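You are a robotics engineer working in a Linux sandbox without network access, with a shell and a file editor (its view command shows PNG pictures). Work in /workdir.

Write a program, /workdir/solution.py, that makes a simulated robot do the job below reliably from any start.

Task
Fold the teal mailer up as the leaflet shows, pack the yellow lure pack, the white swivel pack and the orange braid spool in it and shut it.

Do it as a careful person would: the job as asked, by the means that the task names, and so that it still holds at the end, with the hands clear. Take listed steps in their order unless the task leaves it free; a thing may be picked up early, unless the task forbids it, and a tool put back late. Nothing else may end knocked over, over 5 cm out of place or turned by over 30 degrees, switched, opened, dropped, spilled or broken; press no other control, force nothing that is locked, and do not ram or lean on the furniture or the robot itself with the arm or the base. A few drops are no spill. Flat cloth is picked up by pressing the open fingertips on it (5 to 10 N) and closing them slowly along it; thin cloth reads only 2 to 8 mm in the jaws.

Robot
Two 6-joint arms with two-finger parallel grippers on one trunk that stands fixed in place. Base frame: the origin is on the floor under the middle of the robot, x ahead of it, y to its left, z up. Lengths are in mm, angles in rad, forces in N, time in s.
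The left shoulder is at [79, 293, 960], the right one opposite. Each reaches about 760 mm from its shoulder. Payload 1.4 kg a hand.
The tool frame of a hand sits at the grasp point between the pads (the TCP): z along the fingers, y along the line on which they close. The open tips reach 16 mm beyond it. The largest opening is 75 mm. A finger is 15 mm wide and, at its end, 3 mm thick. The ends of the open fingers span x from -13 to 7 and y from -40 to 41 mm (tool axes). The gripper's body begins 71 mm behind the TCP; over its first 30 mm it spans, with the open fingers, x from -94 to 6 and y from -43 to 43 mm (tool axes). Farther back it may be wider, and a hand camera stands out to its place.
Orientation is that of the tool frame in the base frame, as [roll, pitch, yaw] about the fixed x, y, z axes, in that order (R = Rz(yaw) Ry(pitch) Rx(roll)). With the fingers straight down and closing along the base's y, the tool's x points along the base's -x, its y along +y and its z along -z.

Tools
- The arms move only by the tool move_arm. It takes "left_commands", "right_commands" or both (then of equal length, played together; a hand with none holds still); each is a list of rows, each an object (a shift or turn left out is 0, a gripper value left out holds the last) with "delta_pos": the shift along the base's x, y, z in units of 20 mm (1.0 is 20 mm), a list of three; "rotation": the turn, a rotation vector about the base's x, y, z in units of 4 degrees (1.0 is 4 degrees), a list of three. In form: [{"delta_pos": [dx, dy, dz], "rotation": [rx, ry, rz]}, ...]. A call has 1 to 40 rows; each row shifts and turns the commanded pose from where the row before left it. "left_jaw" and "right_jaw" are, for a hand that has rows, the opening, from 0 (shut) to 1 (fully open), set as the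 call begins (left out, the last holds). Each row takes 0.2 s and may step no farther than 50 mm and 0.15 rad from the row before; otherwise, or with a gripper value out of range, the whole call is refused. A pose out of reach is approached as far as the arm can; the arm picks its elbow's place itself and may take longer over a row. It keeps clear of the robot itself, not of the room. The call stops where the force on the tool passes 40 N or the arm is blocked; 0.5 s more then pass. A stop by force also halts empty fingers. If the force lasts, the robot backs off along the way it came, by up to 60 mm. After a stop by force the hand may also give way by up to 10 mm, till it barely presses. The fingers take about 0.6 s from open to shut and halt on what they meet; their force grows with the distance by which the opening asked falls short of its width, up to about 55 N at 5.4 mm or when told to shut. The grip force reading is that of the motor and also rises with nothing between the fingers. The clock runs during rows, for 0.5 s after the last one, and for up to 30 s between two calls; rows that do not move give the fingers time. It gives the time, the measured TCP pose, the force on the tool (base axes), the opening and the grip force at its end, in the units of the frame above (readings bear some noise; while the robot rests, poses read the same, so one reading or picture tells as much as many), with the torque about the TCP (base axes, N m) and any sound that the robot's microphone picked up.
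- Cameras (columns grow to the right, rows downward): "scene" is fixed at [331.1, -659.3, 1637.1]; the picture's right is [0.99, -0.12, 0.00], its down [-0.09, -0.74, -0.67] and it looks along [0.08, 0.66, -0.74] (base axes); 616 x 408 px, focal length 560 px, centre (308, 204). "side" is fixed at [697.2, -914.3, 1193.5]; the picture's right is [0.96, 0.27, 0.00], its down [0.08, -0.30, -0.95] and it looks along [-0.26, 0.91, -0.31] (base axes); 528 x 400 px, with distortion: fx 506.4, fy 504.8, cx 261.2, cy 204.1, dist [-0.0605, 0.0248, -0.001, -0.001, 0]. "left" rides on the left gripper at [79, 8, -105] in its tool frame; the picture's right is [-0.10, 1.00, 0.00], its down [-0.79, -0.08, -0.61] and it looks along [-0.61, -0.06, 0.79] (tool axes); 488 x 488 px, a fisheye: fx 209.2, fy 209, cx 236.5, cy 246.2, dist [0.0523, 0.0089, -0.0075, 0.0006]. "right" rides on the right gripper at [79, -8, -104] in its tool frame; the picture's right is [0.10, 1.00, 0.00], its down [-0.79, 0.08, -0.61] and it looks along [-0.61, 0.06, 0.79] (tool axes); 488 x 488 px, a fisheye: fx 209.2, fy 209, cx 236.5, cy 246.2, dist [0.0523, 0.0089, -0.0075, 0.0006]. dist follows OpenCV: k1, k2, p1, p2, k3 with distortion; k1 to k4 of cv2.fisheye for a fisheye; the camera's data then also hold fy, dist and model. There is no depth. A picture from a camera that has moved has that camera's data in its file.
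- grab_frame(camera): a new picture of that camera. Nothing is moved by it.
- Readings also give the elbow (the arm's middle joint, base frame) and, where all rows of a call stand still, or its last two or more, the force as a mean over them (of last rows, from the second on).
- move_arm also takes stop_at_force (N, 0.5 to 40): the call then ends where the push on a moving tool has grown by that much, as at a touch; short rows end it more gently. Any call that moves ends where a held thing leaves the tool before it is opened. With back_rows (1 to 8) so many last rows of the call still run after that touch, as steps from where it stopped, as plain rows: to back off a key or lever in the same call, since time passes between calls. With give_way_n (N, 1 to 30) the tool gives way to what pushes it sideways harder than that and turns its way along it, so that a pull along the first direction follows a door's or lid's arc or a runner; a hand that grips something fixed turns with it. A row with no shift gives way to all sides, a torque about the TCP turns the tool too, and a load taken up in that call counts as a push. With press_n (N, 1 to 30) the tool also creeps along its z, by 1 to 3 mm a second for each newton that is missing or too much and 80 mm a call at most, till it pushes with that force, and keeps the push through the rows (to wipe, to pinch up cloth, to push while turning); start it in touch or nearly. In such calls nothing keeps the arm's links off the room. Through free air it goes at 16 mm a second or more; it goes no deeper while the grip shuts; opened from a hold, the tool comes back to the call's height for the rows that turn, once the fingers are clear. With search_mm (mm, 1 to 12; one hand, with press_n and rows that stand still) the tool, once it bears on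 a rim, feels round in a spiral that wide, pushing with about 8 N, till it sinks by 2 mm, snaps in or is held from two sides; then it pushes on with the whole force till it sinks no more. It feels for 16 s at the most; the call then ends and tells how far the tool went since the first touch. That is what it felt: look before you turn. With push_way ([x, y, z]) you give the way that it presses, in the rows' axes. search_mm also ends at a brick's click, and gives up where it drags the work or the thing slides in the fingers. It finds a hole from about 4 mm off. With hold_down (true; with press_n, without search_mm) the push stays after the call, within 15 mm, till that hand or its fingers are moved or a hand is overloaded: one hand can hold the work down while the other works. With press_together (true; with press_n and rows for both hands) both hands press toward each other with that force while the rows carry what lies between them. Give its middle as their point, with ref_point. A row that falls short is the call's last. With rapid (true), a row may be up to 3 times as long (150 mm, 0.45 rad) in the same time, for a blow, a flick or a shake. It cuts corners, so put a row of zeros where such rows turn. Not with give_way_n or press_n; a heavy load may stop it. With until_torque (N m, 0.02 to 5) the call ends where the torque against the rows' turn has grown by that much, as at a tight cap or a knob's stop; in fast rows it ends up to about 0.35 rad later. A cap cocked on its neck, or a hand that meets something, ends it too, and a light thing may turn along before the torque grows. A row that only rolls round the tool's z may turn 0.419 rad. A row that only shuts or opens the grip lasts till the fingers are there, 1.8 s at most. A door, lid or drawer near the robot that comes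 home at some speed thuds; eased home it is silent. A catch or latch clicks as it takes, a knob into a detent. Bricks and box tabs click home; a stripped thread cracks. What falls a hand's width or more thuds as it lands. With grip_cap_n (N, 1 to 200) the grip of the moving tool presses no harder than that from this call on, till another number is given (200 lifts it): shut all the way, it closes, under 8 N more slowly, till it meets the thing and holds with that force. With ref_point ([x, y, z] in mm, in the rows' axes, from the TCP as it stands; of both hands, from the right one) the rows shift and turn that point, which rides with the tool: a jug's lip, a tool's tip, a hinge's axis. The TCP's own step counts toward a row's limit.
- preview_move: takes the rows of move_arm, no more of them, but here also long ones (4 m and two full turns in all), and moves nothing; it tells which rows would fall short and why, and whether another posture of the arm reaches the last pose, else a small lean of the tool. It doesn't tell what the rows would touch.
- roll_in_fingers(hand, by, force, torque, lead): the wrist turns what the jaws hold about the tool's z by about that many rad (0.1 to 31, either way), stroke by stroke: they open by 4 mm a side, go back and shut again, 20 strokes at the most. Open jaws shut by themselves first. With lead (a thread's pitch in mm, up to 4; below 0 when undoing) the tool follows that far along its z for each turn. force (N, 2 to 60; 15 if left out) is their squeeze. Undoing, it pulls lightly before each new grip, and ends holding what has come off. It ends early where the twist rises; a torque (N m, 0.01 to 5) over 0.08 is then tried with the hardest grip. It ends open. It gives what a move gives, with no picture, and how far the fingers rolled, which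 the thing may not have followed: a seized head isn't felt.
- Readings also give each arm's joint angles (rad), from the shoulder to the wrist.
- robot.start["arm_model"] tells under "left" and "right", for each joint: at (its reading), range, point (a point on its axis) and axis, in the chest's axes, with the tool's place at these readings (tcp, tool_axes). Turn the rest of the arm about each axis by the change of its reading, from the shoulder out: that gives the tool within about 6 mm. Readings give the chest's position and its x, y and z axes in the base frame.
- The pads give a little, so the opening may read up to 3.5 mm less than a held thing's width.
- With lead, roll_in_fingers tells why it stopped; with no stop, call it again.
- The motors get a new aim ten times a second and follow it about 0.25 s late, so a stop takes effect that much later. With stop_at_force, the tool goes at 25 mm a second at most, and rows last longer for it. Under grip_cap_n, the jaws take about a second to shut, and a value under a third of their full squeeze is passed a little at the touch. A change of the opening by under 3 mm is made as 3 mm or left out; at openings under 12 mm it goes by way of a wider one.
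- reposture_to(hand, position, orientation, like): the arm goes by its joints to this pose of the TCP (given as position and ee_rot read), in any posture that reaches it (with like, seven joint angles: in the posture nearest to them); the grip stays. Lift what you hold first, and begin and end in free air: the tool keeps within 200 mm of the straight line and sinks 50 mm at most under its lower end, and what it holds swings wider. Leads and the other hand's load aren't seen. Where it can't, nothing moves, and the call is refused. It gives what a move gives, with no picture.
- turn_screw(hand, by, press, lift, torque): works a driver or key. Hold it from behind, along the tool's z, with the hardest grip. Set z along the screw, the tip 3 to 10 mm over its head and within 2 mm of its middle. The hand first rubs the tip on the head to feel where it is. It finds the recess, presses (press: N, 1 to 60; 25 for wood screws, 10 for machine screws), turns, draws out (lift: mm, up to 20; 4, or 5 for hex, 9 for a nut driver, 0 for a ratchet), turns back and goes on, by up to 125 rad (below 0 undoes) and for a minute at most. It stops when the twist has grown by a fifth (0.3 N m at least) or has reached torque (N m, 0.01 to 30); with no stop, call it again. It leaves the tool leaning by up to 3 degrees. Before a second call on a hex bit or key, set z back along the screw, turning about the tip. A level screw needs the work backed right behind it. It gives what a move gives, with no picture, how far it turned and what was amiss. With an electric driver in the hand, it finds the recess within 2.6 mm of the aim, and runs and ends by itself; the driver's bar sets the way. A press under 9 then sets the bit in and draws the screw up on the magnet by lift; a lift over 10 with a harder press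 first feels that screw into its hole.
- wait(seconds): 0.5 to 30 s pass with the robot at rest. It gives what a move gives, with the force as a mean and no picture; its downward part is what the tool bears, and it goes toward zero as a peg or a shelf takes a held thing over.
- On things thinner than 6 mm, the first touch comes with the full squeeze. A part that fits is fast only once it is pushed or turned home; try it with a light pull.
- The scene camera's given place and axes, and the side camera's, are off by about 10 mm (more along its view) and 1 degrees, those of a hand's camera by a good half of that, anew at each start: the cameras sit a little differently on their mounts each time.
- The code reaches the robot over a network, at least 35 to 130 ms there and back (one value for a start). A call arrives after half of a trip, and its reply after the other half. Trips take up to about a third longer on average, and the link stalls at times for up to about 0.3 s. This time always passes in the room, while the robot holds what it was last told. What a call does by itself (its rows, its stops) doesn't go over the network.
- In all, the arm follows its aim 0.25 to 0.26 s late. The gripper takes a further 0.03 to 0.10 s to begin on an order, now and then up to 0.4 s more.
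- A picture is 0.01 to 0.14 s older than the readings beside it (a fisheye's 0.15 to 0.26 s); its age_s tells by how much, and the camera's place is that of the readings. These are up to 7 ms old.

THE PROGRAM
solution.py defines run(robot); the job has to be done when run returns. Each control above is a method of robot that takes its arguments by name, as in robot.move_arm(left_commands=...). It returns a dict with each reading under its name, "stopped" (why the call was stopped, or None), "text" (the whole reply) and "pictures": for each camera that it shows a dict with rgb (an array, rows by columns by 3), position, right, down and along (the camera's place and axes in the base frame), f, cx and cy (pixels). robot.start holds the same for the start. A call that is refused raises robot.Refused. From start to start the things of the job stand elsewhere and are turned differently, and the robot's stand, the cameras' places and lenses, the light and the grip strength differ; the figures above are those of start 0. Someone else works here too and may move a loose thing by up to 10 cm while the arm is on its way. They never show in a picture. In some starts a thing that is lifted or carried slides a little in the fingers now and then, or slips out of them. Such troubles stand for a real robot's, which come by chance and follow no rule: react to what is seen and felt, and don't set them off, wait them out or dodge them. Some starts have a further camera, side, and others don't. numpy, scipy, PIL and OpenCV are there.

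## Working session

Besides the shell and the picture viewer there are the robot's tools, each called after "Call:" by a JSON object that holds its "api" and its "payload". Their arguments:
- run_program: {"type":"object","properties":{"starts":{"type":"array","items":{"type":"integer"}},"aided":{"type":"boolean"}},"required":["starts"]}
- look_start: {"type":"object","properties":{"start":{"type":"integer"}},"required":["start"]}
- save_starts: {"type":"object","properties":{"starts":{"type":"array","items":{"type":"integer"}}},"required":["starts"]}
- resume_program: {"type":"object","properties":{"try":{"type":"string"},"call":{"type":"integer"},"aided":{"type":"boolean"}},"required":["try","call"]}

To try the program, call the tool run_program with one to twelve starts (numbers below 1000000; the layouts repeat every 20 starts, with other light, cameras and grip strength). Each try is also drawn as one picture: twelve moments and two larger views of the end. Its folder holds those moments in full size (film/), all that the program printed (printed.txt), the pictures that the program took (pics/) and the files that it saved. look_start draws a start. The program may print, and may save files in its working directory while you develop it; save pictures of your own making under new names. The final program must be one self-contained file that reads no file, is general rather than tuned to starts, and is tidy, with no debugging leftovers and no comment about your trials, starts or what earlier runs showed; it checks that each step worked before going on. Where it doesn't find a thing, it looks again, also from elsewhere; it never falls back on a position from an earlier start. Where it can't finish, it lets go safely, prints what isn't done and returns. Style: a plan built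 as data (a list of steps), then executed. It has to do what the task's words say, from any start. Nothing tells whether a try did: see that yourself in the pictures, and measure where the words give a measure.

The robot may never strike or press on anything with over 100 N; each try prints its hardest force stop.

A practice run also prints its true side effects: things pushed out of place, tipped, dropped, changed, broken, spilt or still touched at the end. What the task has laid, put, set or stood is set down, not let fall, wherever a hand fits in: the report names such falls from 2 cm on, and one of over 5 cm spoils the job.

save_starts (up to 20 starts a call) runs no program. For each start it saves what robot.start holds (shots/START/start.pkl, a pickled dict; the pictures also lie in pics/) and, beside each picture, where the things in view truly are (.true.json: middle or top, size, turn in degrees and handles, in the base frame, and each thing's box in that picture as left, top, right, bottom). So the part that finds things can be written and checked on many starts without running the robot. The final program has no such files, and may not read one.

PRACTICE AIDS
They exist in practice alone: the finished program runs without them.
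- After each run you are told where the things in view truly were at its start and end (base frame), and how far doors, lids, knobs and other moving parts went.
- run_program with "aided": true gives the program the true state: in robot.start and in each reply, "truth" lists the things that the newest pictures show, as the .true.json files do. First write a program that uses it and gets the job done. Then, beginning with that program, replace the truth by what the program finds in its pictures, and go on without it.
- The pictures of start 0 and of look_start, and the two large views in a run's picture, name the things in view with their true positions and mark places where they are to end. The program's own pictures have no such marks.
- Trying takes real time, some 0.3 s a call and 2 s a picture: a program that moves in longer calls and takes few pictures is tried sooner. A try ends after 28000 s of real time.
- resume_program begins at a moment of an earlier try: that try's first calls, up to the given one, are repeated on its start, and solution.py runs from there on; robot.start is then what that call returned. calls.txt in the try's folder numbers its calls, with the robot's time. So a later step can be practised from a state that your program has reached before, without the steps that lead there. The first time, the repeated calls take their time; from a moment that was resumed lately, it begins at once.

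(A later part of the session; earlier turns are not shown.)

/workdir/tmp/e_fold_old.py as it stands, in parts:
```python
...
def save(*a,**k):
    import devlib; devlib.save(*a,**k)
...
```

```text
truly, parts that move: teal mailer front wall turns from 90 (shut) to 0 (open) degrees: 0 at the start, 0 to 140.7 on the way, 89.1 at the end; teal mailer right front ear turns from 90 (shut) to 0 (open) degrees: -0 at the start, -12.3 to 136.4 on the way, 89.5 at the end; teal mailer left front ear turns from 90 (shut) to 0 (open) degrees: -0 at the start, -12.3 to 138.6 on the way, 89.5 at the end; teal mailer right outer wall turns from 90 (shut) to 0 (open) degrees: -0 at the start, -0.5 to 90.4 on the way, 89.5 at the end; teal mailer back wall turns from 90 (shut) to 0 (open) degrees: -0 at the start, -0 to 159 on the way, 91.3 at the end; teal mailer left outer wall turns from 90 (shut) to 0 (open) degrees: -0 at the start, -0.1 to 90.4 on the way, 89.5 at the end; teal mailer right wall top turns from 90 (shut) to 0 (open) degrees: 0 at the start, -0.1 to 98.1 on the way, 89.2 at the end; teal mailer left wall top turns from 90 (shut) to 0 (open) degrees: 0 at the start, 0 to 99.5 on the way, 92.6 at the end
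Trouble trying to roll the left side over its ears: the arm was stopped: stopped in row 6 (left hand): the force on the tool passed its limit at 40 N (the readings are from after the stop); the commanded pose is now the measured one.
Not yet done: fold the left wing in.
The mailer is packed and shut.

start 232: the program ran to its end; ended at 1646 s after 1018 calls; force stops 0; side effects: none; picture: runs/102_start232/film.png
truly, at the start (base frame, mm): teal mailer middle [377.0, 129.0, 741.0], turned -110.0 degrees; yellow lure pack middle [514.0, -192.0, 762.0], turned -99.0 degrees; teal mailer inside top [380.0, 128.0, 743.0], turned -110.0 degrees; white swivel pack middle [374.0, -181.0, 761.0], turned -99.0 degrees; orange braid spool middle [450.0, -162.0, 761.0], turned -99.0 degrees; teal mailer front wall middle [299.0, 158.0, 741.0], turned to 0.0 degrees (shut 90.0, open 0.0); teal mailer right front ear middle [261.0, 51.0, 741.0], turned to -0.0 degrees (shut 90.0, open 0.0); teal mailer right outer wall middle [334.0, 14.0, 741.0], turned to -0.0 degrees (shut 90.0, open 0.0); teal mailer left front ear middle [339.0, 264.0, 741.0], turned to -0.0 degrees (shut 90.0, open 0.0); teal mailer back wall middle [455.0, 101.0, 741.0], turned to -0.0 degrees (shut 90.0, open 0.0); teal mailer left outer wall middle [419.0, 244.0, 741.0], turned to -0.0 degrees (shut 90.0, open 0.0); teal mailer right wall top middle [323.0, -16.0, 741.0], turned to 0.0 degrees (shut 90.0, open 0.0); teal mailer right back ear middle [414.0, -5.0, 741.0], turned to 0.0 degrees (shut 90.0, open 0.0); teal mailer left wall top middle [430.0, 275.0, 741.0], turned to 0.0 degrees (shut 90.0, open 0.0); teal mailer right inner wall middle [312.0, -46.0, 741.0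], turned to 0.0 degrees (shut 90.0, open 0.0); teal mailer left back ear middle [492.0, 208.0, 741.0], turned to 0.0 degrees (shut 90.0, open 0.0)
truly, at the end (base frame, mm): teal mailer middle [432.0, 67.0, 741.0], turned -180.0 degrees; yellow lure pack middle [426.0, 34.0, 753.0], turned -179.0 degrees; teal mailer inside top [432.0, 63.0, 743.0], turned -180.0 degrees; white swivel pack middle [396.0, 85.0, 752.0], turned -179.0 degrees; orange braid spool middle [464.0, 82.0, 752.0], turned 169.0 degrees; order board middle [447.0, -182.0, 746.0], turned -99.0 degrees; teal mailer front wall middle [432.0, 122.0, 770.0], turned to 89.1 degrees (shut 90.0, open 0.0); teal mailer right front ear middle [342.0, 97.0, 769.0], turned to 89.5 degrees (shut 90.0, open 0.0); teal mailer tuck flap middle [432.0, 119.0, 769.0], turned to 88.3 degrees (shut 90.0, open 0.0); teal mailer right wall top middle [342.0, 66.0, 800.0], turned to 80.6 degrees (shut 90.0, open 0.0); teal mailer right lid wing middle [352.0, 66.0, 776.0], turned to 95.0 degrees (shut 90.0, open 0.0); teal mailer right outer wall middle [339.0, 66.0, 771.0], turned to 89.6 degrees (shut 90.0, open 0.0); teal mailer right inner wall middle [346.0, 67.0, 772.0], turned to 98.6 degrees (shut 90.0, open 0.0); teal mailer lid middle [432.0, 67.0, 797.0], turned to 91.2 degrees (shut 90.0, open 0.0); teal mailer back wall middle [433.0, 14.0, 771.0], turned to 91.3 degrees (shut 90.0, open 0.0); teal mailer right back ear middle [342.0, 37.0, 769.0], turned to 89.5 degrees (shut 90.0, open 0.0)
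truly, parts that move: teal mailer front wall turns from 90 (shut) to 0 (open) degrees: 0 at the start, 0 to 138.3 on the way, 89.1 at the end; teal mailer right front ear turns from 90 (shut) to 0 (open) degrees: -0 at the start, -7.2 to 138 on the way, 89.5 at the end; teal mailer right outer wall turns from 90 (shut) to 0 (open) degrees: -0 at the start, -0.1 to 90.4 on the way, 89.6 at the end; teal mailer left front ear turns from 90 (shut) to 0 (open) degrees: -0 at the start, -7.2 to 148.1 on the way, 89.5 at the end; teal mailer back wall turns from 90 (shut) to 0 (open) degrees: -0 at the start, -0.1 to 157.8 on the way, 91.3 at the end; teal mailer left outer wall turns from 90 (shut) to 0 (open) degrees: -0 at the start, -0.1 to 90.4 on the way, 89.5 at the end; teal mailer right wall top turns from 90 (shut) to 0 (open) degrees: 0 at the start, 0 to 97.6 on the way, 80.6 at the end; teal mailer right back ear turns from 90 (shut) to 0 (open) degrees: 0 at the start, -68.3 to 132.5 on the way, 89.5 at the end
Not yet done: bend the tuck's edge up.
The mailer is packed and shut.

start 234: the program ran to its end; ended at 1572 s after 991 calls; force stops 0; side effects: none; picture: runs/102_start234/film.png
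truly, at the start (base frame, mm): teal mailer middle [366.0, 185.0, 741.0], turned -88.0 degrees; yellow lure pack middle [479.0, -177.0, 762.0], turned -90.0 degrees; teal mailer inside top [370.0, 185.0, 743.0], turned -88.0 degrees; white swivel pack middle [339.0, -188.0, 761.0], turned -90.0 degrees; orange braid spool middle [410.0, -158.0, 761.0], turned -90.0 degrees; teal mailer right front ear middle [289.0, 68.0, 741.0], turned to -0.0 degrees (shut 90.0, open 0.0); teal mailer right outer wall middle [371.0, 63.0, 741.0], turned to -0.0 degrees (shut 90.0, open 0.0); teal mailer front wall middle [283.0, 182.0, 741.0], turned to 0.0 degrees (shut 90.0, open 0.0); teal mailer right wall top middle [373.0, 30.0, 741.0], turned to 0.0 degrees (shut 90.0, open 0.0); order board middle [411.0, -178.0, 746.0], turned -90.0 degrees; teal mailer right inner wall middle [374.0, -1.0, 741.0], turned to 0.0 degrees (shut 90.0, open 0.0); teal mailer right back ear middle [452.0, 75.0, 741.0], turned to 0.0 degrees (shut 90.0, open 0.0); teal mailer back wall middle [449.0, 189.0, 741.0], turned to -0.0 degrees (shut 90.0, open 0.0); teal mailer left front ear middle [279.0, 295.0, 741.0], turned to -0.0 degrees (shut 90.0, open 0.0); teal mailer left outer wall middle [361.0, 308.0, 741.0], turned to -0.0 degrees (shut 90.0, open 0.0); teal mailer right lid wing middle [535.0, 89.0, 741.0], turned to 0.0 degrees (shut 90.0, open 0.0)
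truly, at the end (base frame, mm): teal mailer middle [427.0, 88.0, 741.0], turned -176.0 degrees; yellow lure pack middle [422.0, 54.0, 753.0], turned -176.0 degrees; teal mailer inside top [428.0, 84.0, 743.0], turned -176.0 degrees; white swivel pack middle [390.0, 102.0, 752.0], turned -176.0 degrees; orange braid spool middle [459.0, 105.0, 752.0], turned -179.0 degrees; order board middle [411.0, -178.0, 746.0], turned -90.0 degrees; teal mailer front wall middle [424.0, 142.0, 770.0], turned to 89.1 degrees (shut 90.0, open 0.0); teal mailer tuck flap middle [424.0, 139.0, 769.0], turned to 88.3 degrees (shut 90.0, open 0.0); teal mailer right front ear middle [335.0, 113.0, 769.0], turned to 89.5 degrees (shut 90.0, open 0.0); teal mailer right wall top middle [337.0, 82.0, 800.0], turned to 87.3 degrees (shut 90.0, open 0.0); teal mailer right lid wing middle [346.0, 82.0, 776.0], turned to 91.4 degrees (shut 90.0, open 0.0); teal mailer right outer wall middle [334.0, 82.0, 771.0], turned to 89.5 degrees (shut 90.0, open 0.0); teal mailer right inner wall middle [341.0, 82.0, 771.0], turned to 92.0 degrees (shut 90.0, open 0.0); teal mailer lid middle [427.0, 88.0, 797.0], turned to 91.2 degrees (shut 90.0, open 0.0); teal mailer right back ear middle [339.0, 53.0, 769.0], turned to 89.5 degrees (shut 90.0, open 0.0); teal mailer back wall middle [431.0, 35.0, 771.0], turned to 91.3 degrees (shut 90.0, open 0.0)
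truly, parts that move: teal mailer right front ear turns from 90 (shut) to 0 (open) degrees: -0 at the start, -5.8 to 133.9 on the way, 89.5 at the end; teal mailer right outer wall turns from 90 (shut) to 0 (open) degrees: -0 at the start, -1.3 to 90.4 on the way, 89.5 at the end; teal mailer front wall turns from 90 (shut) to 0 (open) degrees: 0 at the start, 0 to 137.6 on the way, 89.1 at the end; teal mailer right wall top turns from 90 (shut) to 0 (open) degrees: 0 at the start, -0.1 to 94.3 on the way, 87.3 at the end; teal mailer right inner wall turns from 90 (shut) to 0 (open) degrees: 0 at the start, 0 to 101.3 on the way, 92 at the end; teal mailer right back ear turns from 90 (shut) to 0 (open) degrees: 0 at the start, -71.9 to 129.4 on the way, 89.5 at the end; teal mailer back wall turns from 90 (shut) to 0 (open) degrees: -0 at the start, -0 to 159 on the way, 91.3 at the end; teal mailer left front ear turns from 90 (shut) to 0 (open) degrees: -0 at the start, -5.8 to 142.1 on the way, 89.5 at the end
Not yet done: bend the front wall's edge up.
The mailer is packed and shut.

start 235: the program ran to its end; ended at 1534 s after 975 calls; force stops 0; side effects: none; picture: runs/102_start235/film.png
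truly, at the start (base frame, mm): teal mailer middle [356.0, 147.0, 741.0], turned -127.0 degrees; yellow lure pack middle [503.0, -183.0, 762.0], turned -91.0 degrees; teal mailer inside top [359.0, 145.0, 743.0], turned -127.0 degrees; white swivel pack middle [363.0, -191.0, 761.0], turned -91.0 degrees; orange braid spool middle [436.0, -162.0, 761.0], turned -91.0 degrees; teal mailer right outer wall middle [283.0, 49.0, 741.0], turned to -0.0 degrees (shut 90.0, open 0.0); teal mailer right wall top middle [263.0, 23.0, 741.0], turned to 0.0 degrees (shut 90.0, open 0.0); teal mailer right front ear middle [223.0, 105.0, 741.0], turned to -0.0 degrees (shut 90.0, open 0.0); teal mailer right inner wall middle [244.0, -2.0, 741.0], turned to 0.0 degrees (shut 90.0, open 0.0); teal mailer right back ear middle [353.0, 8.0, 741.0], turned to 0.0 degrees (shut 90.0, open 0.0); teal mailer front wall middle [290.0, 197.0, 741.0], turned to 0.0 degrees (shut 90.0, open 0.0); order board middle [435.0, -182.0, 746.0], turned -91.0 degrees; teal mailer right lid wing middle [426.0, -34.0, 741.0], turned to 0.0 degrees (shut 90.0, open 0.0); teal mailer back wall middle [423.0, 98.0, 741.0], turned to -0.0 degrees (shut 90.0, open 0.0); teal mailer lid middle [488.0, 49.0, 741.0], turned to -0.0 degrees (shut 90.0, open 0.0); teal mailer left front ear middle [359.0, 287.0, 741.0], turned to -0.0 degrees (shut 90.0, open 0.0)
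truly, at the end (base frame, mm): teal mailer middle [423.0, 88.0, 741.0], turned -177.0 degrees; yellow lure pack middle [416.0, 54.0, 753.0], turned -177.0 degrees; teal mailer inside top [423.0, 84.0, 743.0], turned -177.0 degrees; white swivel pack middle [386.0, 103.0, 752.0], turned -176.0 degrees; orange braid spool middle [454.0, 103.0, 752.0], turned 180.0 degrees; order board middle [435.0, -182.0, 746.0], turned -91.0 degrees; teal mailer front wall middle [420.0, 143.0, 770.0], turned to 89.1 degrees (shut 90.0, open 0.0); teal mailer tuck flap middle [420.0, 140.0, 772.0], turned to 89.7 degrees (shut 90.0, open 0.0); teal mailer right front ear middle [331.0, 114.0, 770.0], turned to 89.5 degrees (shut 90.0, open 0.0); teal mailer right wall top middle [333.0, 84.0, 800.0], turned to 85.4 degrees (shut 90.0, open 0.0); teal mailer right lid wing middle [343.0, 84.0, 777.0], turned to 95.2 degrees (shut 90.0, open 0.0); teal mailer right outer wall middle [330.0, 84.0, 771.0], turned to 89.5 degrees (shut 90.0, open 0.0); teal mailer right inner wall middle [337.0, 84.0, 772.0], turned to 93.9 degrees (shut 90.0, open 0.0); teal mailer lid middle [423.0, 88.0, 798.0], turned to 89.9 degrees (shut 90.0, open 0.0); teal mailer right back ear middle [335.0, 54.0, 769.0], turned to 89.5 degrees (shut 90.0, open 0.0); teal mailer left front ear middle [511.0, 124.0, 770.0], turned to 89.5 degrees (shut 90.0, open 0.0)
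truly, parts that move: teal mailer right outer wall turns from 90 (shut) to 0 (open) degrees: -0 at the start, -0 to 90.4 on the way, 89.5 at the end; teal mailer right wall top turns from 90 (shut) to 0 (open) degrees: 0 at the start, -0.1 to 97.5 on the way, 85.4 at the end; teal mailer right front ear turns from 90 (shut) to 0 (open) degrees: -0 at the start, -11.6 to 137.7 on the way, 89.5 at the end; teal mailer right inner wall turns from 90 (shut) to 0 (open) degrees: 0 at the start, 0 to 110.2 on the way, 93.9 at the end; teal mailer right back ear turns from 90 (shut) to 0 (open) degrees: 0 at the start, -72.5 to 130.9 on the way, 89.5 at the end; teal mailer front wall turns from 90 (shut) to 0 (open) degrees: 0 at the start, 0 to 140.4 on the way, 89.1 at the end; teal mailer right lid wing turns from 90 (shut) to 0 (open) degrees: 0 at the start, 0 to 159.5 on the way, 95.2 at the end; teal mailer back wall turns from 90 (shut) to 0 (open) degrees: -0 at the start, -0 to 159.1 on the way, 91.3 at the end
The mailer is packed and shut.

start 236: the program ran to its end; ended at 1680 s after 1073 calls; force stops 0; side effects: none; picture: runs/102_start236/film.png
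truly, at the start (base frame, mm): teal mailer middle [415.0, 196.0, 741.0], turned -78.0 degrees; yellow lure pack middle [455.0, -191.0, 762.0], turned -97.0 degrees; teal mailer inside top [418.0, 197.0, 743.0], turned -78.0 degrees; white swivel pack middle [315.0, -183.0, 761.0], turned -97.0 degrees; orange braid spool middle [390.0, -162.0, 761.0], turned -97.0 degrees; teal mailer front wall middle [334.0, 179.0, 741.0], turned to 0.0 degrees (shut 90.0, open 0.0); teal mailer left front ear middle [311.0, 290.0, 741.0], turned to -0.0 degrees (shut 90.0, open 0.0); teal mailer right front ear middle [359.0, 68.0, 741.0], turned to -0.0 degrees (shut 90.0, open 0.0); teal mailer left outer wall middle [389.0, 316.0, 741.0], turned to -0.0 degrees (shut 90.0, open 0.0); order board middle [388.0, -182.0, 746.0], turned -97.0 degrees; teal mailer right outer wall middle [440.0, 76.0, 741.0], turned to -0.0 degrees (shut 90.0, open 0.0); teal mailer back wall middle [496.0, 214.0, 741.0], turned to -0.0 degrees (shut 90.0, open 0.0); teal mailer left wall top middle [382.0, 348.0, 741.0], turned to 0.0 degrees (shut 90.0, open 0.0); teal mailer left back ear middle [471.0, 324.0, 741.0], turned to 0.0 degrees (shut 90.0, open 0.0); teal mailer right wall top middle [447.0, 45.0, 741.0], turned to 0.0 degrees (shut 90.0, open 0.0); teal mailer left inner wall middle [375.0, 379.0, 741.0], turned to 0.0 degrees (shut 90.0, open 0.0)
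truly, at the end (base frame, mm): teal mailer middle [432.0, 81.0, 741.0], turned -178.0 degrees; yellow lure pack middle [425.0, 46.0, 753.0], turned -178.0 degrees; teal mailer inside top [432.0, 77.0, 743.0], turned -178.0 degrees; white swivel pack middle [393.0, 94.0, 752.0], turned -178.0 degrees; orange braid spool middle [461.0, 94.0, 752.0], turned 172.0 degrees; order board middle [388.0, -182.0, 746.0], turned -97.0 degrees; teal mailer front wall middle [430.0, 135.0, 770.0], turned to 89.1 degrees (shut 90.0, open 0.0); teal mailer right front ear middle [341.0, 108.0, 770.0], turned to 89.5 degrees (shut 90.0, open 0.0); teal mailer tuck flap middle [430.0, 132.0, 770.0], turned to 89.0 degrees (shut 90.0, open 0.0); teal mailer right wall top middle [342.0, 77.0, 800.0], turned to 89.1 degrees (shut 90.0, open 0.0); teal mailer right lid wing middle [352.0, 77.0, 777.0], turned to 96.2 degrees (shut 90.0, open 0.0); teal mailer right outer wall middle [338.0, 77.0, 771.0], turned to 89.5 degrees (shut 90.0, open 0.0); teal mailer right inner wall middle [345.0, 77.0, 771.0], turned to 90.2 degrees (shut 90.0, open 0.0); teal mailer lid middle [432.0, 80.0, 798.0], turned to 90.6 degrees (shut 90.0, open 0.0); teal mailer right back ear middle [343.0, 48.0, 769.0], turned to 89.5 degrees (shut 90.0, open 0.0); teal mailer left front ear middle [521.0, 115.0, 770.0], turned to 89.5 degrees (shut 90.0, open 0.0)
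truly, parts that move: teal mailer front wall turns from 90 (shut) to 0 (open) degrees: 0 at the start, 0 to 138.8 on the way, 89.1 at the end; teal mailer left front ear turns from 90 (shut) to 0 (open) degrees: -0 at the start, -8.3 to 144.4 on the way, 89.5 at the end; teal mailer right front ear turns from 90 (shut) to 0 (open) degrees: -0 at the start, -8.3 to 137.6 on the way, 89.5 at the end; teal mailer left outer wall turns from 90 (shut) to 0 (open) degrees: -0 at the start, -0.1 to 90.4 on the way, 89.5 at the end; teal mailer right outer wall turns from 90 (shut) to 0 (open) degrees: -0 at the start, -0 to 90.4 on the way, 89.5 at the end; teal mailer back wall turns from 90 (shut) to 0 (open) degrees: -0 at the start, -0.1 to 159.4 on the way, 91.3 at the end; teal mailer left wall top turns from 90 (shut) to 0 (open) degrees: 0 at the start, -0.1 to 99.4 on the way, 85.4 at the end; teal mailer left back ear turns from 90 (shut) to 0 (open) degrees: 0 at the start, -73.3 to 131.2 on the way, 89.5 at the end
Not yet done: bend the front wall's edge up.
Not yet done: bend the front wall's edge up.
Not yet done: raise the back wall.
The mailer is packed and shut.

start 237: the program ran to its end; ended at 1651 s after 1043 calls; force stops 0; side effects: none; picture: runs/102_start237/film.png
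truly, at the start (base frame, mm): teal mailer middle [400.0, 106.0, 741.0], turned -128.0 degrees; yellow lure pack middle [480.0, -193.0, 762.0], turned -88.0 degrees; teal mailer inside top [403.0, 103.0, 743.0], turned -128.0 degrees; white swivel pack middle [341.0, -207.0, 761.0], turned -88.0 degrees; orange braid spool middle [412.0, -175.0, 761.0], turned -88.0 degrees; teal mailer right front ear middle [265.0, 67.0, 741.0], turned to -0.0 degrees (shut 90.0, open 0.0); teal mailer right outer wall middle [324.0, 10.0, 741.0], turned to -0.0 degrees (shut 90.0, open 0.0); teal mailer right wall top middle [304.0, -16.0, 741.0], turned to 0.0 degrees (shut 90.0, open 0.0); teal mailer right inner wall middle [284.0, -40.0, 741.0], turned to 0.0 degrees (shut 90.0, open 0.0); teal mailer front wall middle [335.0, 157.0, 741.0], turned to 0.0 degrees (shut 90.0, open 0.0); teal mailer right back ear middle [393.0, -34.0, 741.0], turned to 0.0 degrees (shut 90.0, open 0.0); teal mailer back wall middle [465.0, 54.0, 741.0], turned to -0.0 degrees (shut 90.0, open 0.0); order board middle [412.0, -195.0, 746.0], turned -88.0 degrees; teal mailer left front ear middle [407.0, 245.0, 741.0], turned to -0.0 degrees (shut 90.0, open 0.0); teal mailer right lid wing middle [465.0, -78.0, 741.0], turned to 0.0 degrees (shut 90.0, open 0.0); teal mailer left outer wall middle [476.0, 202.0, 741.0], turned to -0.0 degrees (shut 90.0, open 0.0)
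truly, at the end (base frame, mm): teal mailer middle [432.0, 88.0, 741.0], turned -177.0 degrees; yellow lure pack middle [420.0, 53.0, 753.0], turned -177.0 degrees; teal mailer inside top [433.0, 84.0, 743.0], turned -177.0 degrees; white swivel pack middle [397.0, 103.0, 752.0], turned -178.0 degrees; orange braid spool middle [463.0, 102.0, 752.0], turned -170.0 degrees; order board middle [413.0, -195.0, 746.0], turned -88.0 degrees; teal mailer front wall middle [429.0, 142.0, 770.0], turned to 89.1 degrees (shut 90.0, open 0.0); teal mailer tuck flap middle [430.0, 139.0, 773.0], turned to 90.6 degrees (shut 90.0, open 0.0); teal mailer right front ear middle [341.0, 114.0, 770.0], turned to 89.5 degrees (shut 90.0, open 0.0); teal mailer right wall top middle [342.0, 83.0, 800.0], turned to 88.6 degrees (shut 90.0, open 0.0); teal mailer right lid wing middle [352.0, 84.0, 778.0], turned to 94.5 degrees (shut 90.0, open 0.0); teal mailer right outer wall middle [339.0, 83.0, 771.0], turned to 89.5 degrees (shut 90.0, open 0.0); teal mailer right inner wall middle [346.0, 83.0, 771.0], turned to 90.7 degrees (shut 90.0, open 0.0); teal mailer lid middle [432.0, 88.0, 799.0], turned to 89.0 degrees (shut 90.0, open 0.0); teal mailer left front ear middle [521.0, 124.0, 770.0], turned to 89.5 degrees (shut 90.0, open 0.0); teal mailer right back ear middle [344.0, 53.0, 769.0], turned to 89.5 degrees (shut 90.0, open 0.0)
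truly, parts that move: teal mailer right front ear turns from 90 (shut) to 0 (open) degrees: -0 at the start, -8.8 to 136.6 on the way, 89.5 at the end; teal mailer right outer wall turns from 90 (shut) to 0 (open) degrees: -0 at the start, -0.1 to 90.4 on the way, 89.5 at the end; teal mailer right wall top turns from 90 (shut) to 0 (open) degrees: 0 at the start, 0 to 97.4 on the way, 88.6 at the end; teal mailer right inner wall turns from 90 (shut) to 0 (open) degrees: 0 at the start, 0 to 109.4 on the way, 90.7 at the end; teal mailer front wall turns from 90 (shut) to 0 (open) degrees: 0 at the start, 0 to 139.1 on the way, 89.1 at the end; teal mailer right back ear turns from 90 (shut) to 0 (open) degrees: 0 at the start, -61.2 to 132.9 on the way, 89.5 at the end; teal mailer back wall turns from 90 (shut) to 0 (open) degrees: -0 at the start, -0 to 155.6 on the way, 91.3 at the end; teal mailer left front ear turns from 90 (shut) to 0 (open) degrees: -0 at the start, -8.8 to 143.2 on the way, 89.5 at the end
Trouble trying to pack the orange braid spool: the arm was stopped: stopped in row 6 (right hand): the held thing left the tool; the commanded pose is now the measured one.
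The mailer is packed and shut.

start 238: the program ran to its end; ended at 1633 s after 970 calls; force stops 0; side effects: none; picture: runs/102_start238/film.png
truly, at the start (base frame, mm): teal mailer middle [381.0, 178.0, 741.0], turned -97.0 degrees; yellow lure pack middle [469.0, -173.0, 762.0], turned -81.0 degrees; teal mailer inside top [385.0, 177.0, 743.0], turned -97.0 degrees; white swivel pack middle [332.0, -205.0, 761.0], turned -81.0 degrees; orange braid spool middle [398.0, -164.0, 761.0], turned -81.0 degrees; teal mailer front wall middle [298.0, 187.0, 741.0], turned to 0.0 degrees (shut 90.0, open 0.0); teal mailer right front ear middle [286.0, 75.0, 741.0], turned to -0.0 degrees (shut 90.0, open 0.0); teal mailer right outer wall middle [366.0, 56.0, 741.0], turned to -0.0 degrees (shut 90.0, open 0.0); teal mailer right wall top middle [362.0, 24.0, 741.0], turned to 0.0 degrees (shut 90.0, open 0.0); order board middle [401.0, -184.0, 746.0], turned -81.0 degrees; teal mailer left front ear middle [313.0, 300.0, 741.0], turned to -0.0 degrees (shut 90.0, open 0.0); teal mailer back wall middle [463.0, 168.0, 741.0], turned to -0.0 degrees (shut 90.0, open 0.0); teal mailer right inner wall middle [358.0, -8.0, 741.0], turned to 0.0 degrees (shut 90.0, open 0.0); teal mailer left outer wall middle [395.0, 299.0, 741.0], turned to -0.0 degrees (shut 90.0, open 0.0); teal mailer right back ear middle [448.0, 55.0, 741.0], turned to 0.0 degrees (shut 90.0, open 0.0); teal mailer left wall top middle [399.0, 331.0, 741.0], turned to 0.0 degrees (shut 90.0, open 0.0)
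truly, at the end (base frame, mm): teal mailer middle [416.0, 72.0, 741.0], turned -179.0 degrees; yellow lure pack middle [408.0, 38.0, 753.0], turned -179.0 degrees; teal mailer inside top [416.0, 68.0, 743.0], turned -179.0 degrees; white swivel pack middle [381.0, 86.0, 752.0], turned -179.0 degrees; orange braid spool middle [448.0, 87.0, 752.0], turned -171.0 degrees; order board middle [401.0, -184.0, 746.0], turned -81.0 degrees; teal mailer front wall middle [415.0, 126.0, 770.0], turned to 89.1 degrees (shut 90.0, open 0.0); teal mailer right front ear middle [325.0, 101.0, 770.0], turned to 89.5 degrees (shut 90.0, open 0.0); teal mailer tuck flap middle [415.0, 123.0, 770.0], turned to 89.0 degrees (shut 90.0, open 0.0); teal mailer right wall top middle [326.0, 70.0, 800.0], turned to 89.5 degrees (shut 90.0, open 0.0); teal mailer right lid wing middle [335.0, 70.0, 777.0], turned to 93.2 degrees (shut 90.0, open 0.0); teal mailer right outer wall middle [323.0, 70.0, 771.0], turned to 89.5 degrees (shut 90.0, open 0.0); teal mailer right inner wall middle [330.0, 70.0, 771.0], turned to 89.7 degrees (shut 90.0, open 0.0); teal mailer lid middle [416.0, 72.0, 798.0], turned to 90.6 degrees (shut 90.0, open 0.0); teal mailer right back ear middle [327.0, 41.0, 769.0], turned to 89.5 degrees (shut 90.0, open 0.0); teal mailer back wall middle [417.0, 19.0, 771.0], turned to 91.3 degrees (shut 90.0, open 0.0)
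truly, parts that move: teal mailer front wall turns from 90 (shut) to 0 (open) degrees: 0 at the start, 0 to 140.6 on the way, 89.1 at the end; teal mailer right front ear turns from 90 (shut) to 0 (open) degrees: -0 at the start, -12 to 137.9 on the way, 89.5 at the end; teal mailer right outer wall turns from 90 (shut) to 0 (open) degrees: -0 at the start, -0 to 90.4 on the way, 89.5 at the end; teal mailer right wall top turns from 90 (shut) to 0 (open) degrees: 0 at the start, -0.1 to 98.2 on the way, 89.5 at the end; teal mailer left front ear turns from 90 (shut) to 0 (open) degrees: -0 at the start, -12 to 143.9 on the way, 89.5 at the end; teal mailer back wall turns from 90 (shut) to 0 (open) degrees: -0 at the start, -0 to 158.6 on the way, 91.3 at the end; teal mailer right inner wall turns from 90 (shut) to 0 (open) degrees: 0 at the start, 0 to 110 on the way, 89.7 at the end; teal mailer left outer wall turns from 90 (shut) to 0 (open) degrees: -0 at the start, -0.1 to 90.4 on the way, 89.5 at the end
The mailer is packed and shut.

start 239: the program ran to its end; ended at 1659 s after 1042 calls; force stops 1, the hardest at 40 N; side effects: none; picture: runs/102_start239/film.png
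truly, at the start (base frame, mm): teal mailer middle [370.0, 129.0, 741.0], turned -100.0 degrees; yellow lure pack middle [501.0, -157.0, 762.0], turned -74.0 degrees; teal mailer inside top [374.0, 128.0, 743.0], turned -100.0 degrees; white swivel pack middle [369.0, -205.0, 761.0], turned -74.0 degrees; orange braid spool middle [430.0, -156.0, 761.0], turned -74.0 degrees; teal mailer right front ear middle [269.0, 32.0, 741.0], turned to -0.0 degrees (shut 90.0, open 0.0); teal mailer front wall middle [288.0, 144.0, 741.0], turned to 0.0 degrees (shut 90.0, open 0.0); teal mailer right outer wall middle [348.0, 9.0, 741.0], turned to -0.0 degrees (shut 90.0, open 0.0); teal mailer right wall top middle [343.0, -23.0, 741.0], turned to 0.0 degrees (shut 90.0, open 0.0); teal mailer right inner wall middle [337.0, -55.0, 741.0], turned to 0.0 degrees (shut 90.0, open 0.0); order board middle [435.0, -176.0, 746.0], turned -74.0 degrees; teal mailer right back ear middle [430.0, 3.0, 741.0], turned to 0.0 degrees (shut 90.0, open 0.0); teal mailer left front ear middle [310.0, 255.0, 741.0], turned to -0.0 degrees (shut 90.0, open 0.0); teal mailer back wall middle [452.0, 114.0, 741.0], turned to -0.0 degrees (shut 90.0, open 0.0); teal mailer left outer wall middle [392.0, 250.0, 741.0], turned to -0.0 degrees (shut 90.0, open 0.0); teal mailer left wall top middle [397.0, 282.0, 741.0], turned to 0.0 degrees (shut 90.0, open 0.0)
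truly, at the end (base frame, mm): teal mailer middle [425.0, 71.0, 741.0], turned -179.0 degrees; yellow lure pack middle [417.0, 37.0, 753.0], turned -179.0 degrees; teal mailer inside top [425.0, 67.0, 743.0], turned -179.0 degrees; white swivel pack middle [387.0, 88.0, 752.0], turned -179.0 degrees; orange braid spool middle [454.0, 87.0, 752.0], turned -163.0 degrees; order board middle [435.0, -176.0, 746.0], turned -74.0 degrees; teal mailer front wall middle [424.0, 126.0, 770.0], turned to 89.1 degrees (shut 90.0, open 0.0); teal mailer right front ear middle [334.0, 101.0, 769.0], turned to 89.5 degrees (shut 90.0, open 0.0); teal mailer tuck flap middle [424.0, 123.0, 769.0], turned to 88.3 degrees (shut 90.0, open 0.0); teal mailer right wall top middle [334.0, 70.0, 800.0], turned to 83.5 degrees (shut 90.0, open 0.0); teal mailer right lid wing middle [343.0, 70.0, 776.0], turned to 91.7 degrees (shut 90.0, open 0.0); teal mailer right outer wall middle [331.0, 70.0, 771.0], turned to 89.6 degrees (shut 90.0, open 0.0); teal mailer right inner wall middle [338.0, 70.0, 772.0], turned to 95.7 degrees (shut 90.0, open 0.0); teal mailer lid middle [425.0, 71.0, 797.0], turned to 91.2 degrees (shut 90.0, open 0.0); teal mailer back wall middle [425.0, 18.0, 771.0], turned to 91.3 degrees (shut 90.0, open 0.0); teal mailer right back ear middle [335.0, 41.0, 769.0], turned to 89.5 degrees (shut 90.0, open 0.0)
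truly, parts that move: teal mailer right front ear turns from 90 (shut) to 0 (open) degrees: -0 at the start, -6.8 to 135.9 on the way, 89.5 at the end; teal mailer front wall turns from 90 (shut) to 0 (open) degrees: 0 at the start, 0 to 138.1 on the way, 89.1 at the end; teal mailer right outer wall turns from 90 (shut) to 0 (open) degrees: -0 at the start, -0.7 to 90.4 on the way, 89.6 at the end; teal mailer right wall top turns from 90 (shut) to 0 (open) degrees: 0 at the start, -0.1 to 94.5 on the way, 83.5 at the end; teal mailer right inner wall turns from 90 (shut) to 0 (open) degrees: 0 at the start, -0.1 to 110.2 on the way, 95.7 at the end; teal mailer right back ear turns from 90 (shut) to 0 (open) degrees: 0 at the start, -70.5 to 129.2 on the way, 89.5 at the end; teal mailer left front ear turns from 90 (shut) to 0 (open) degrees: -0 at the start, -6.8 to 139.4 on the way, 89.5 at the end; teal mailer back wall turns from 90 (shut) to 0 (open) degrees: -0 at the start, -0.1 to 158.5 on the way, 91.3 at the end
Trouble trying to roll the right side over its ears: the arm was stopped: stopped in row 4 (left hand): the force on the tool passed its limit at 40 N (the readings are from after the stop); the commanded pose is now the measured one.
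The mailer is packed and shut.
```

View /workdir/runs/102_start237/film.png

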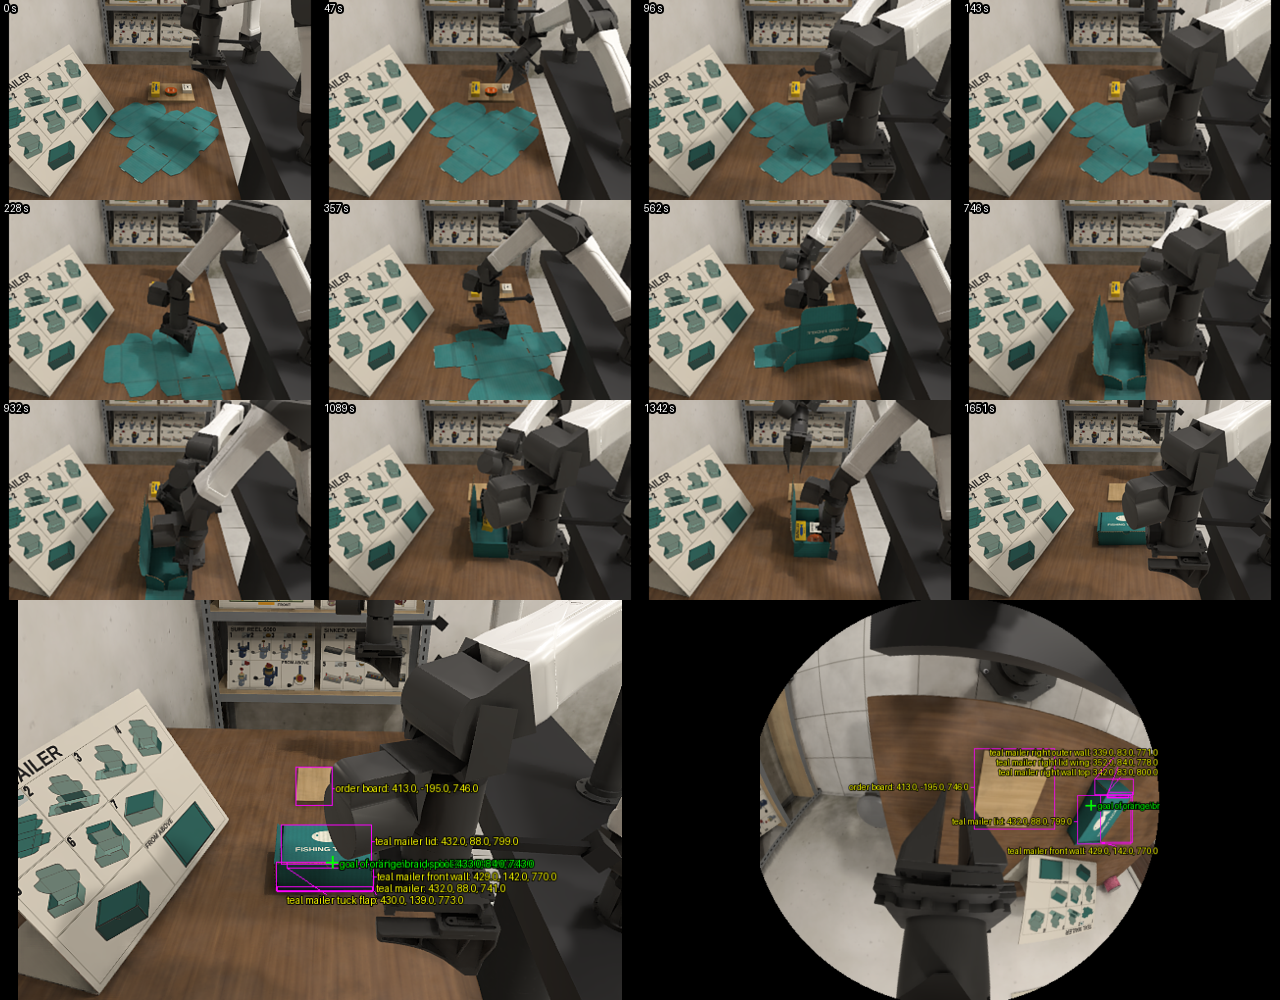

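```bash
cd /workdir && ls runs/102_start237 && sed -n 1,5p runs/102_start237/calls.txt | cut -c1-250; grep -n -i "left the tool\|passed its limit" runs/102_start23[179]/calls.txt | cut -c1-300; ls runs/102_start237/pics | tail -50
```

```text
calls.txt
film
film.png
pics
printed.txt
solution.py
1 2.1 s move_arm
2 3.9 s move_arm
3 5.1 s wait
4 5.2 s grab_frame
5 6.6 s wait
766_right.json
766_right.png
781_left.json
781_left.png
785_right.json
785_right.png
788_right.json
788_right.png
803_right.json
803_right.png
812_right.json
812_right.png
829_left.json
829_left.png
833_right.json
833_right.png
836_right.json
836_right.png
861_left.json
861_left.png
865_right.json
865_right.png
868_right.json
868_right.png
871_right.json
871_right.png
884_right.json
884_right.png
893_right.json
893_right.png
909_left.json
909_left.png
912_left.json
912_left.png
921_right.json
921_right.png
924_right.json
924_right.png
941_right.json
941_right.png
944_right.json
944_right.png
970_right.json
970_right.png
979_right.json
979_right.png
989_left.json
989_left.png
992_left.json
992_left.png
```

```bash
cd /workdir && sed -n 1,60p solution.py && sed -n 2150,2251p solution.py
```

```text
"""Fold the teal mailer as its leaflet shows, pack the three things in it and shut it.

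The flat blank first serves as a target from which the true geometry of arms and hand cameras
is learnt. The plan is then a list of steps. Each step begins with a picture, in which a hinged
model of the mailer is fitted, and is repeated until pictures, grip or sound show it done.
"""
import re
from collections import namedtuple
from functools import partial
from itertools import product

import cv2
import numpy as np
from scipy.ndimage import map_coordinates
from scipy.optimize import least_squares
from scipy.sparse.csgraph import dijkstra
from scipy.spatial.distance import cdist
from scipy.spatial.transform import Rotation
from scipy.stats import qmc

HANDS = ("left", "right")
SIGN = {"left": 1, "right": -1}
OTHER = {"left": "right", "right": "left"}
X, Y, Z = np.eye(3)


class Trouble(Exception):
    """Something is not as a step needs it."""


# ---------------------------------------------------------------- geometry

def unit(v):
    v = np.asarray(v, float)
    return v / np.linalg.norm(v)


def skew(v):
    return np.array([[0, -v[2], v[1]], [v[2], 0, -v[0]], [-v[1], v[0], 0]], float)


def rotation(vector):
    angle = np.linalg.norm(vector)
    if angle < 1e-12:
        return np.eye(3)
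    k = skew(vector) / angle
    return np.eye(3) + np.sin(angle) * k + (1 - np.cos(angle)) * k @ k


def turn(axis, degrees):
    return rotation(np.asarray(axis, float) * np.radians(degrees))


def rotvec(matrix):
    return Rotation.from_matrix(matrix).as_rotvec()


def pose(axes=None, place=(0, 0, 0)):
    t = np.eye(4)
    if axes is not None:
        job.expect({"lid": job.angles["lid"], "tuck": 68})
        job.observe(hand, *AT_FRONT)


# ---------------------------------------------------------------- the plan

Step = namedtuple("Step", "text action done")
TRIES = 5


def bent(crease, least, most=180):
    return lambda job: least <= job.angles[crease] <= most


def make_plan():
    plan = [
        Step("find the mailer and learn the arms", get_bearings, lambda job: len(job.things) == len(SIZES)),
        Step("lay the blank out", lay_out_blank, laid_out),
        Step("bend the front wall's edge up", start_front_wall, bent("front", 7)),
        Step("bend the tuck's edge up", start_tuck, bent("tuck", 8)),
        Step("raise the back wall", raise_back_wall, back_wall_stays),
        Step("raise the front wall", raise_front_wall, bent("front", 74)),
    ]
    plan += [Step(f"fold the {hand} {wall} ear in", partial(fold_ear, hand=hand, wall=wall),
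                  bent(f"{hand} {wall} ear", 66)) for hand in HANDS for wall in ("front", "back")]
    plan += [Step(f"roll the {hand} side over its ears", partial(roll_side, hand=hand),
                  lambda job, hand=hand: hand in job.locked) for hand in ("right", "left")]
    plan += [Step(f"pack the {name}", partial(pack, name=name), partial(packed, name=name)) for name in SIZES]
    plan += [Step("clear the way for the tuck and the wings", tidy_contents, all_stowed),
             Step("fold the tuck", fold_tuck, bent("tuck", 50))]
    plan += [Step(f"fold the {hand} wing in", partial(fold_wing, hand=hand), bent(f"{hand} wing", 87))
             for hand in ("right", "left")]
    plan += [Step("lower the lid", lower_lid, bent("lid", 22)), Step("tuck the lid in", tuck_in, bent("lid", 87))]
    return plan


def get_bearings(job):
    job.box = calibrate(job.rig)
    job.find(*SIZES)
    job.rig.travel("right", PARK["right"])


def retreat(job, hand):
    """Take a hand off the work and out of the way."""
    rig = job.rig
    rig.push[hand] = np.zeros(3)
    rig.hold(hand)
    if hand == "right" and job.held is not None:
        put_back(job)
    if hand == job.holder:
        let_go(job)
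    elif rig.arms[hand].width < 14:
        rig.hold(hand, rows=2, jaws={hand: 14}, grip_cap_n=200)
    rig.travel(hand, PARK[hand])
    rig.restate(hand)


def withdraw(job):
    """Take both hands away; the one that holds the mailer down goes last, unless it is in the way."""
    first, last = sorted(HANDS, key=lambda hand: (hand == job.holder, -job.rig.push[hand][2]))
    try:
        retreat(job, first)
    except Trouble:
        first, last = last, first
        retreat(job, first)
    retreat(job, last)


def hands_clear(job):
    return job.held is None and all(np.linalg.norm(gap(arm.tip(), PARK[hand])[:3]) < 40
                                    for hand, arm in job.rig.arms.items())


def carry_out(job, step):
    """Try a step till it is seen to be done; whether it is."""
    job.worked = set()
    for job.setbacks in range(TRIES):
        try:
            if job.unsettled:
                withdraw(job)
                if job.box is not None:
                    job.unknown |= job.worked - job.fixed
                    job.observe("left")
                job.unsettled = False
            if not step.done(job):
                step.action(job)
            if step.done(job):
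                return True
            print(f"Not yet done: {step.text}.")
        except (Trouble, job.rig.robot.Refused) as trouble:
            print(f"Trouble trying to {step.text}: {trouble}.")
            job.unsettled = True
    return False


def run(robot):
    job, plan = Job(Rig(robot)), make_plan()
    while plan and carry_out(job, plan[0]):
        plan.pop(0)
    if not carry_out(job, Step("take the hands away", withdraw, hands_clear)):
        print("The hands are not clear.")
    print("Not done: " + "; ".join(step.text for step in plan) + "." if plan else "The mailer is packed and shut.")
```

```bash
cd /workdir && ls runs/102_start237/pics | grep png | tail -48 | tr '\n' ' '; echo; sed -n 690,800p runs/102_start237/calls.txt | awk '{printf "%s:%s:%s  ", $1,$2,$4}'; echo; grep -n "def pack\b\|def pack(" solution.py
```

```text
505_left.png 515_left.png 526_right.png 529_right.png 542_right.png 545_right.png 560_right.png 563_right.png 570_right.png 588_right.png 614_right.png 630_right.png 639_right.png 648_left.png 651_left.png 671_left.png 697_left.png 709_left.png 718_right.png 721_right.png 736_right.png 746_right.png 762_left.png 766_right.png 781_left.png 785_right.png 788_right.png 803_right.png 812_right.png 829_left.png 833_right.png 836_right.png 861_left.png 865_right.png 868_right.png 871_right.png 884_right.png 893_right.png 909_left.png 912_left.png 921_right.png 924_right.png 941_right.png 944_right.png 970_right.png 979_right.png 989_left.png 992_left.png 
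690:1097.8:move_arm  691:1098.6:move_arm  692:1099.4:move_arm  693:1100.1:move_arm  694:1100.9:move_arm  695:1102.1:move_arm  696:1102.9:move_arm  697:1103.8:move_arm  698:1104.6:move_arm  699:1105.8:move_arm  700:1108.6:move_arm  701:1113.8:move_arm  702:1116.8:move_arm  703:1118.1:wait  704:1118.1:grab_frame  705:1121.3:move_arm  706:1128.2:move_arm  707:1129.5:wait  708:1129.5:grab_frame  709:1131.7:move_arm  710:1132.5:move_arm  711:1133.2:move_arm  712:1134.0:move_arm  713:1134.8:move_arm  714:1135.6:move_arm  715:1138.0:move_arm  716:1138.8:move_arm  717:1139.5:move_arm  718:1142.1:move_arm  719:1149.1:move_arm  720:1152.1:move_arm  721:1153.3:wait  722:1153.4:grab_frame  723:1156.7:move_arm  724:1158.5:move_arm  725:1159.7:wait  726:1159.8:grab_frame  727:1161.3:move_arm  728:1162.6:wait  729:1162.7:grab_frame  730:1164.7:move_arm  731:1165.5:move_arm  732:1166.2:move_arm  733:1167.0:move_arm  734:1167.8:move_arm  735:1168.6:move_arm  736:1170.0:move_arm  737:1170.7:move_arm  738:1171.5:move_arm  739:1172.5:move_arm  740:1175.7:move_arm  741:1178.2:move_arm  742:1182.4:move_arm  743:1183.6:wait  744:1183.7:grab_frame  745:1184.8:move_arm  746:1185.6:move_arm  747:1186.5:move_arm  748:1187.2:move_arm  749:1188.0:move_arm  750:1188.8:move_arm  751:1190.6:move_arm  752:1191.8:wait  753:1191.9:grab_frame  754:1192.7:move_arm  755:1193.5:move_arm  756:1194.3:move_arm  757:1195.2:move_arm  758:1196.2:move_arm  759:1196.9:move_arm  760:1198.1:move_arm  761:1198.9:move_arm  762:1199.9:move_arm  763:1200.7:move_arm  764:1202.9:move_arm  765:1205.6:move_arm  766:1210.4:move_arm  767:1213.4:move_arm  768:1214.7:wait  769:1214.7:grab_frame  770:1218.1:move_arm  771:1220.3:move_arm  772:1221.5:wait  773:1221.6:grab_frame  774:1223.2:move_arm  775:1224.6:wait  776:1224.7:grab_frame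  777:1226.7:move_arm  778:1227.5:move_arm  779:1228.2:move_arm  780:1229.0:move_arm  781:1229.8:move_arm  782:1230.6:move_arm  783:1232.0:move_arm  784:1232.7:move_arm  785:1233.5:move_arm  786:1234.3:move_arm  787:1237.5:move_arm  788:1239.3:move_arm  789:1240.3:move_arm  790:1241.0:move_arm  791:1242.2:move_arm  792:1243.0:reposture_to  793:1243.8:move_arm  794:1244.6:move_arm  795:1246.0:move_arm  796:1247.1:move_arm  797:1249.3:move_arm  798:1250.1:reposture_to  799:1253.9:move_arm  800:1255.2:wait  
1952:def pack(job, name):
```

```bash
cd /workdir && python - <<'E'
import glob,os
from PIL import Image, ImageDraw
fs=sorted(glob.glob('runs/102_start237/pics/*_right.png'),key=lambda f:int(os.path.basename(f).split('_')[0]))
fs=[f for f in fs if 660<=int(os.path.basename(f).split('_')[0])<=815]
print([os.path.basename(f) for f in fs])
fs=fs[-15:]
W=Image.new('RGB',(5*330,3*330))
for i,f in enumerate(fs):
    im=Image.open(f).resize((330,330)); ImageDraw.Draw(im).text((4,4),os.path.basename(f),fill='yellow')
    W.paste(im,((i%5)*330,(i//5)*330))
W.save('tmp/slip237.png')
E
```

```text
['718_right.png', '721_right.png', '736_right.png', '746_right.png', '766_right.png', '785_right.png', '788_right.png', '803_right.png', '812_right.png']
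```

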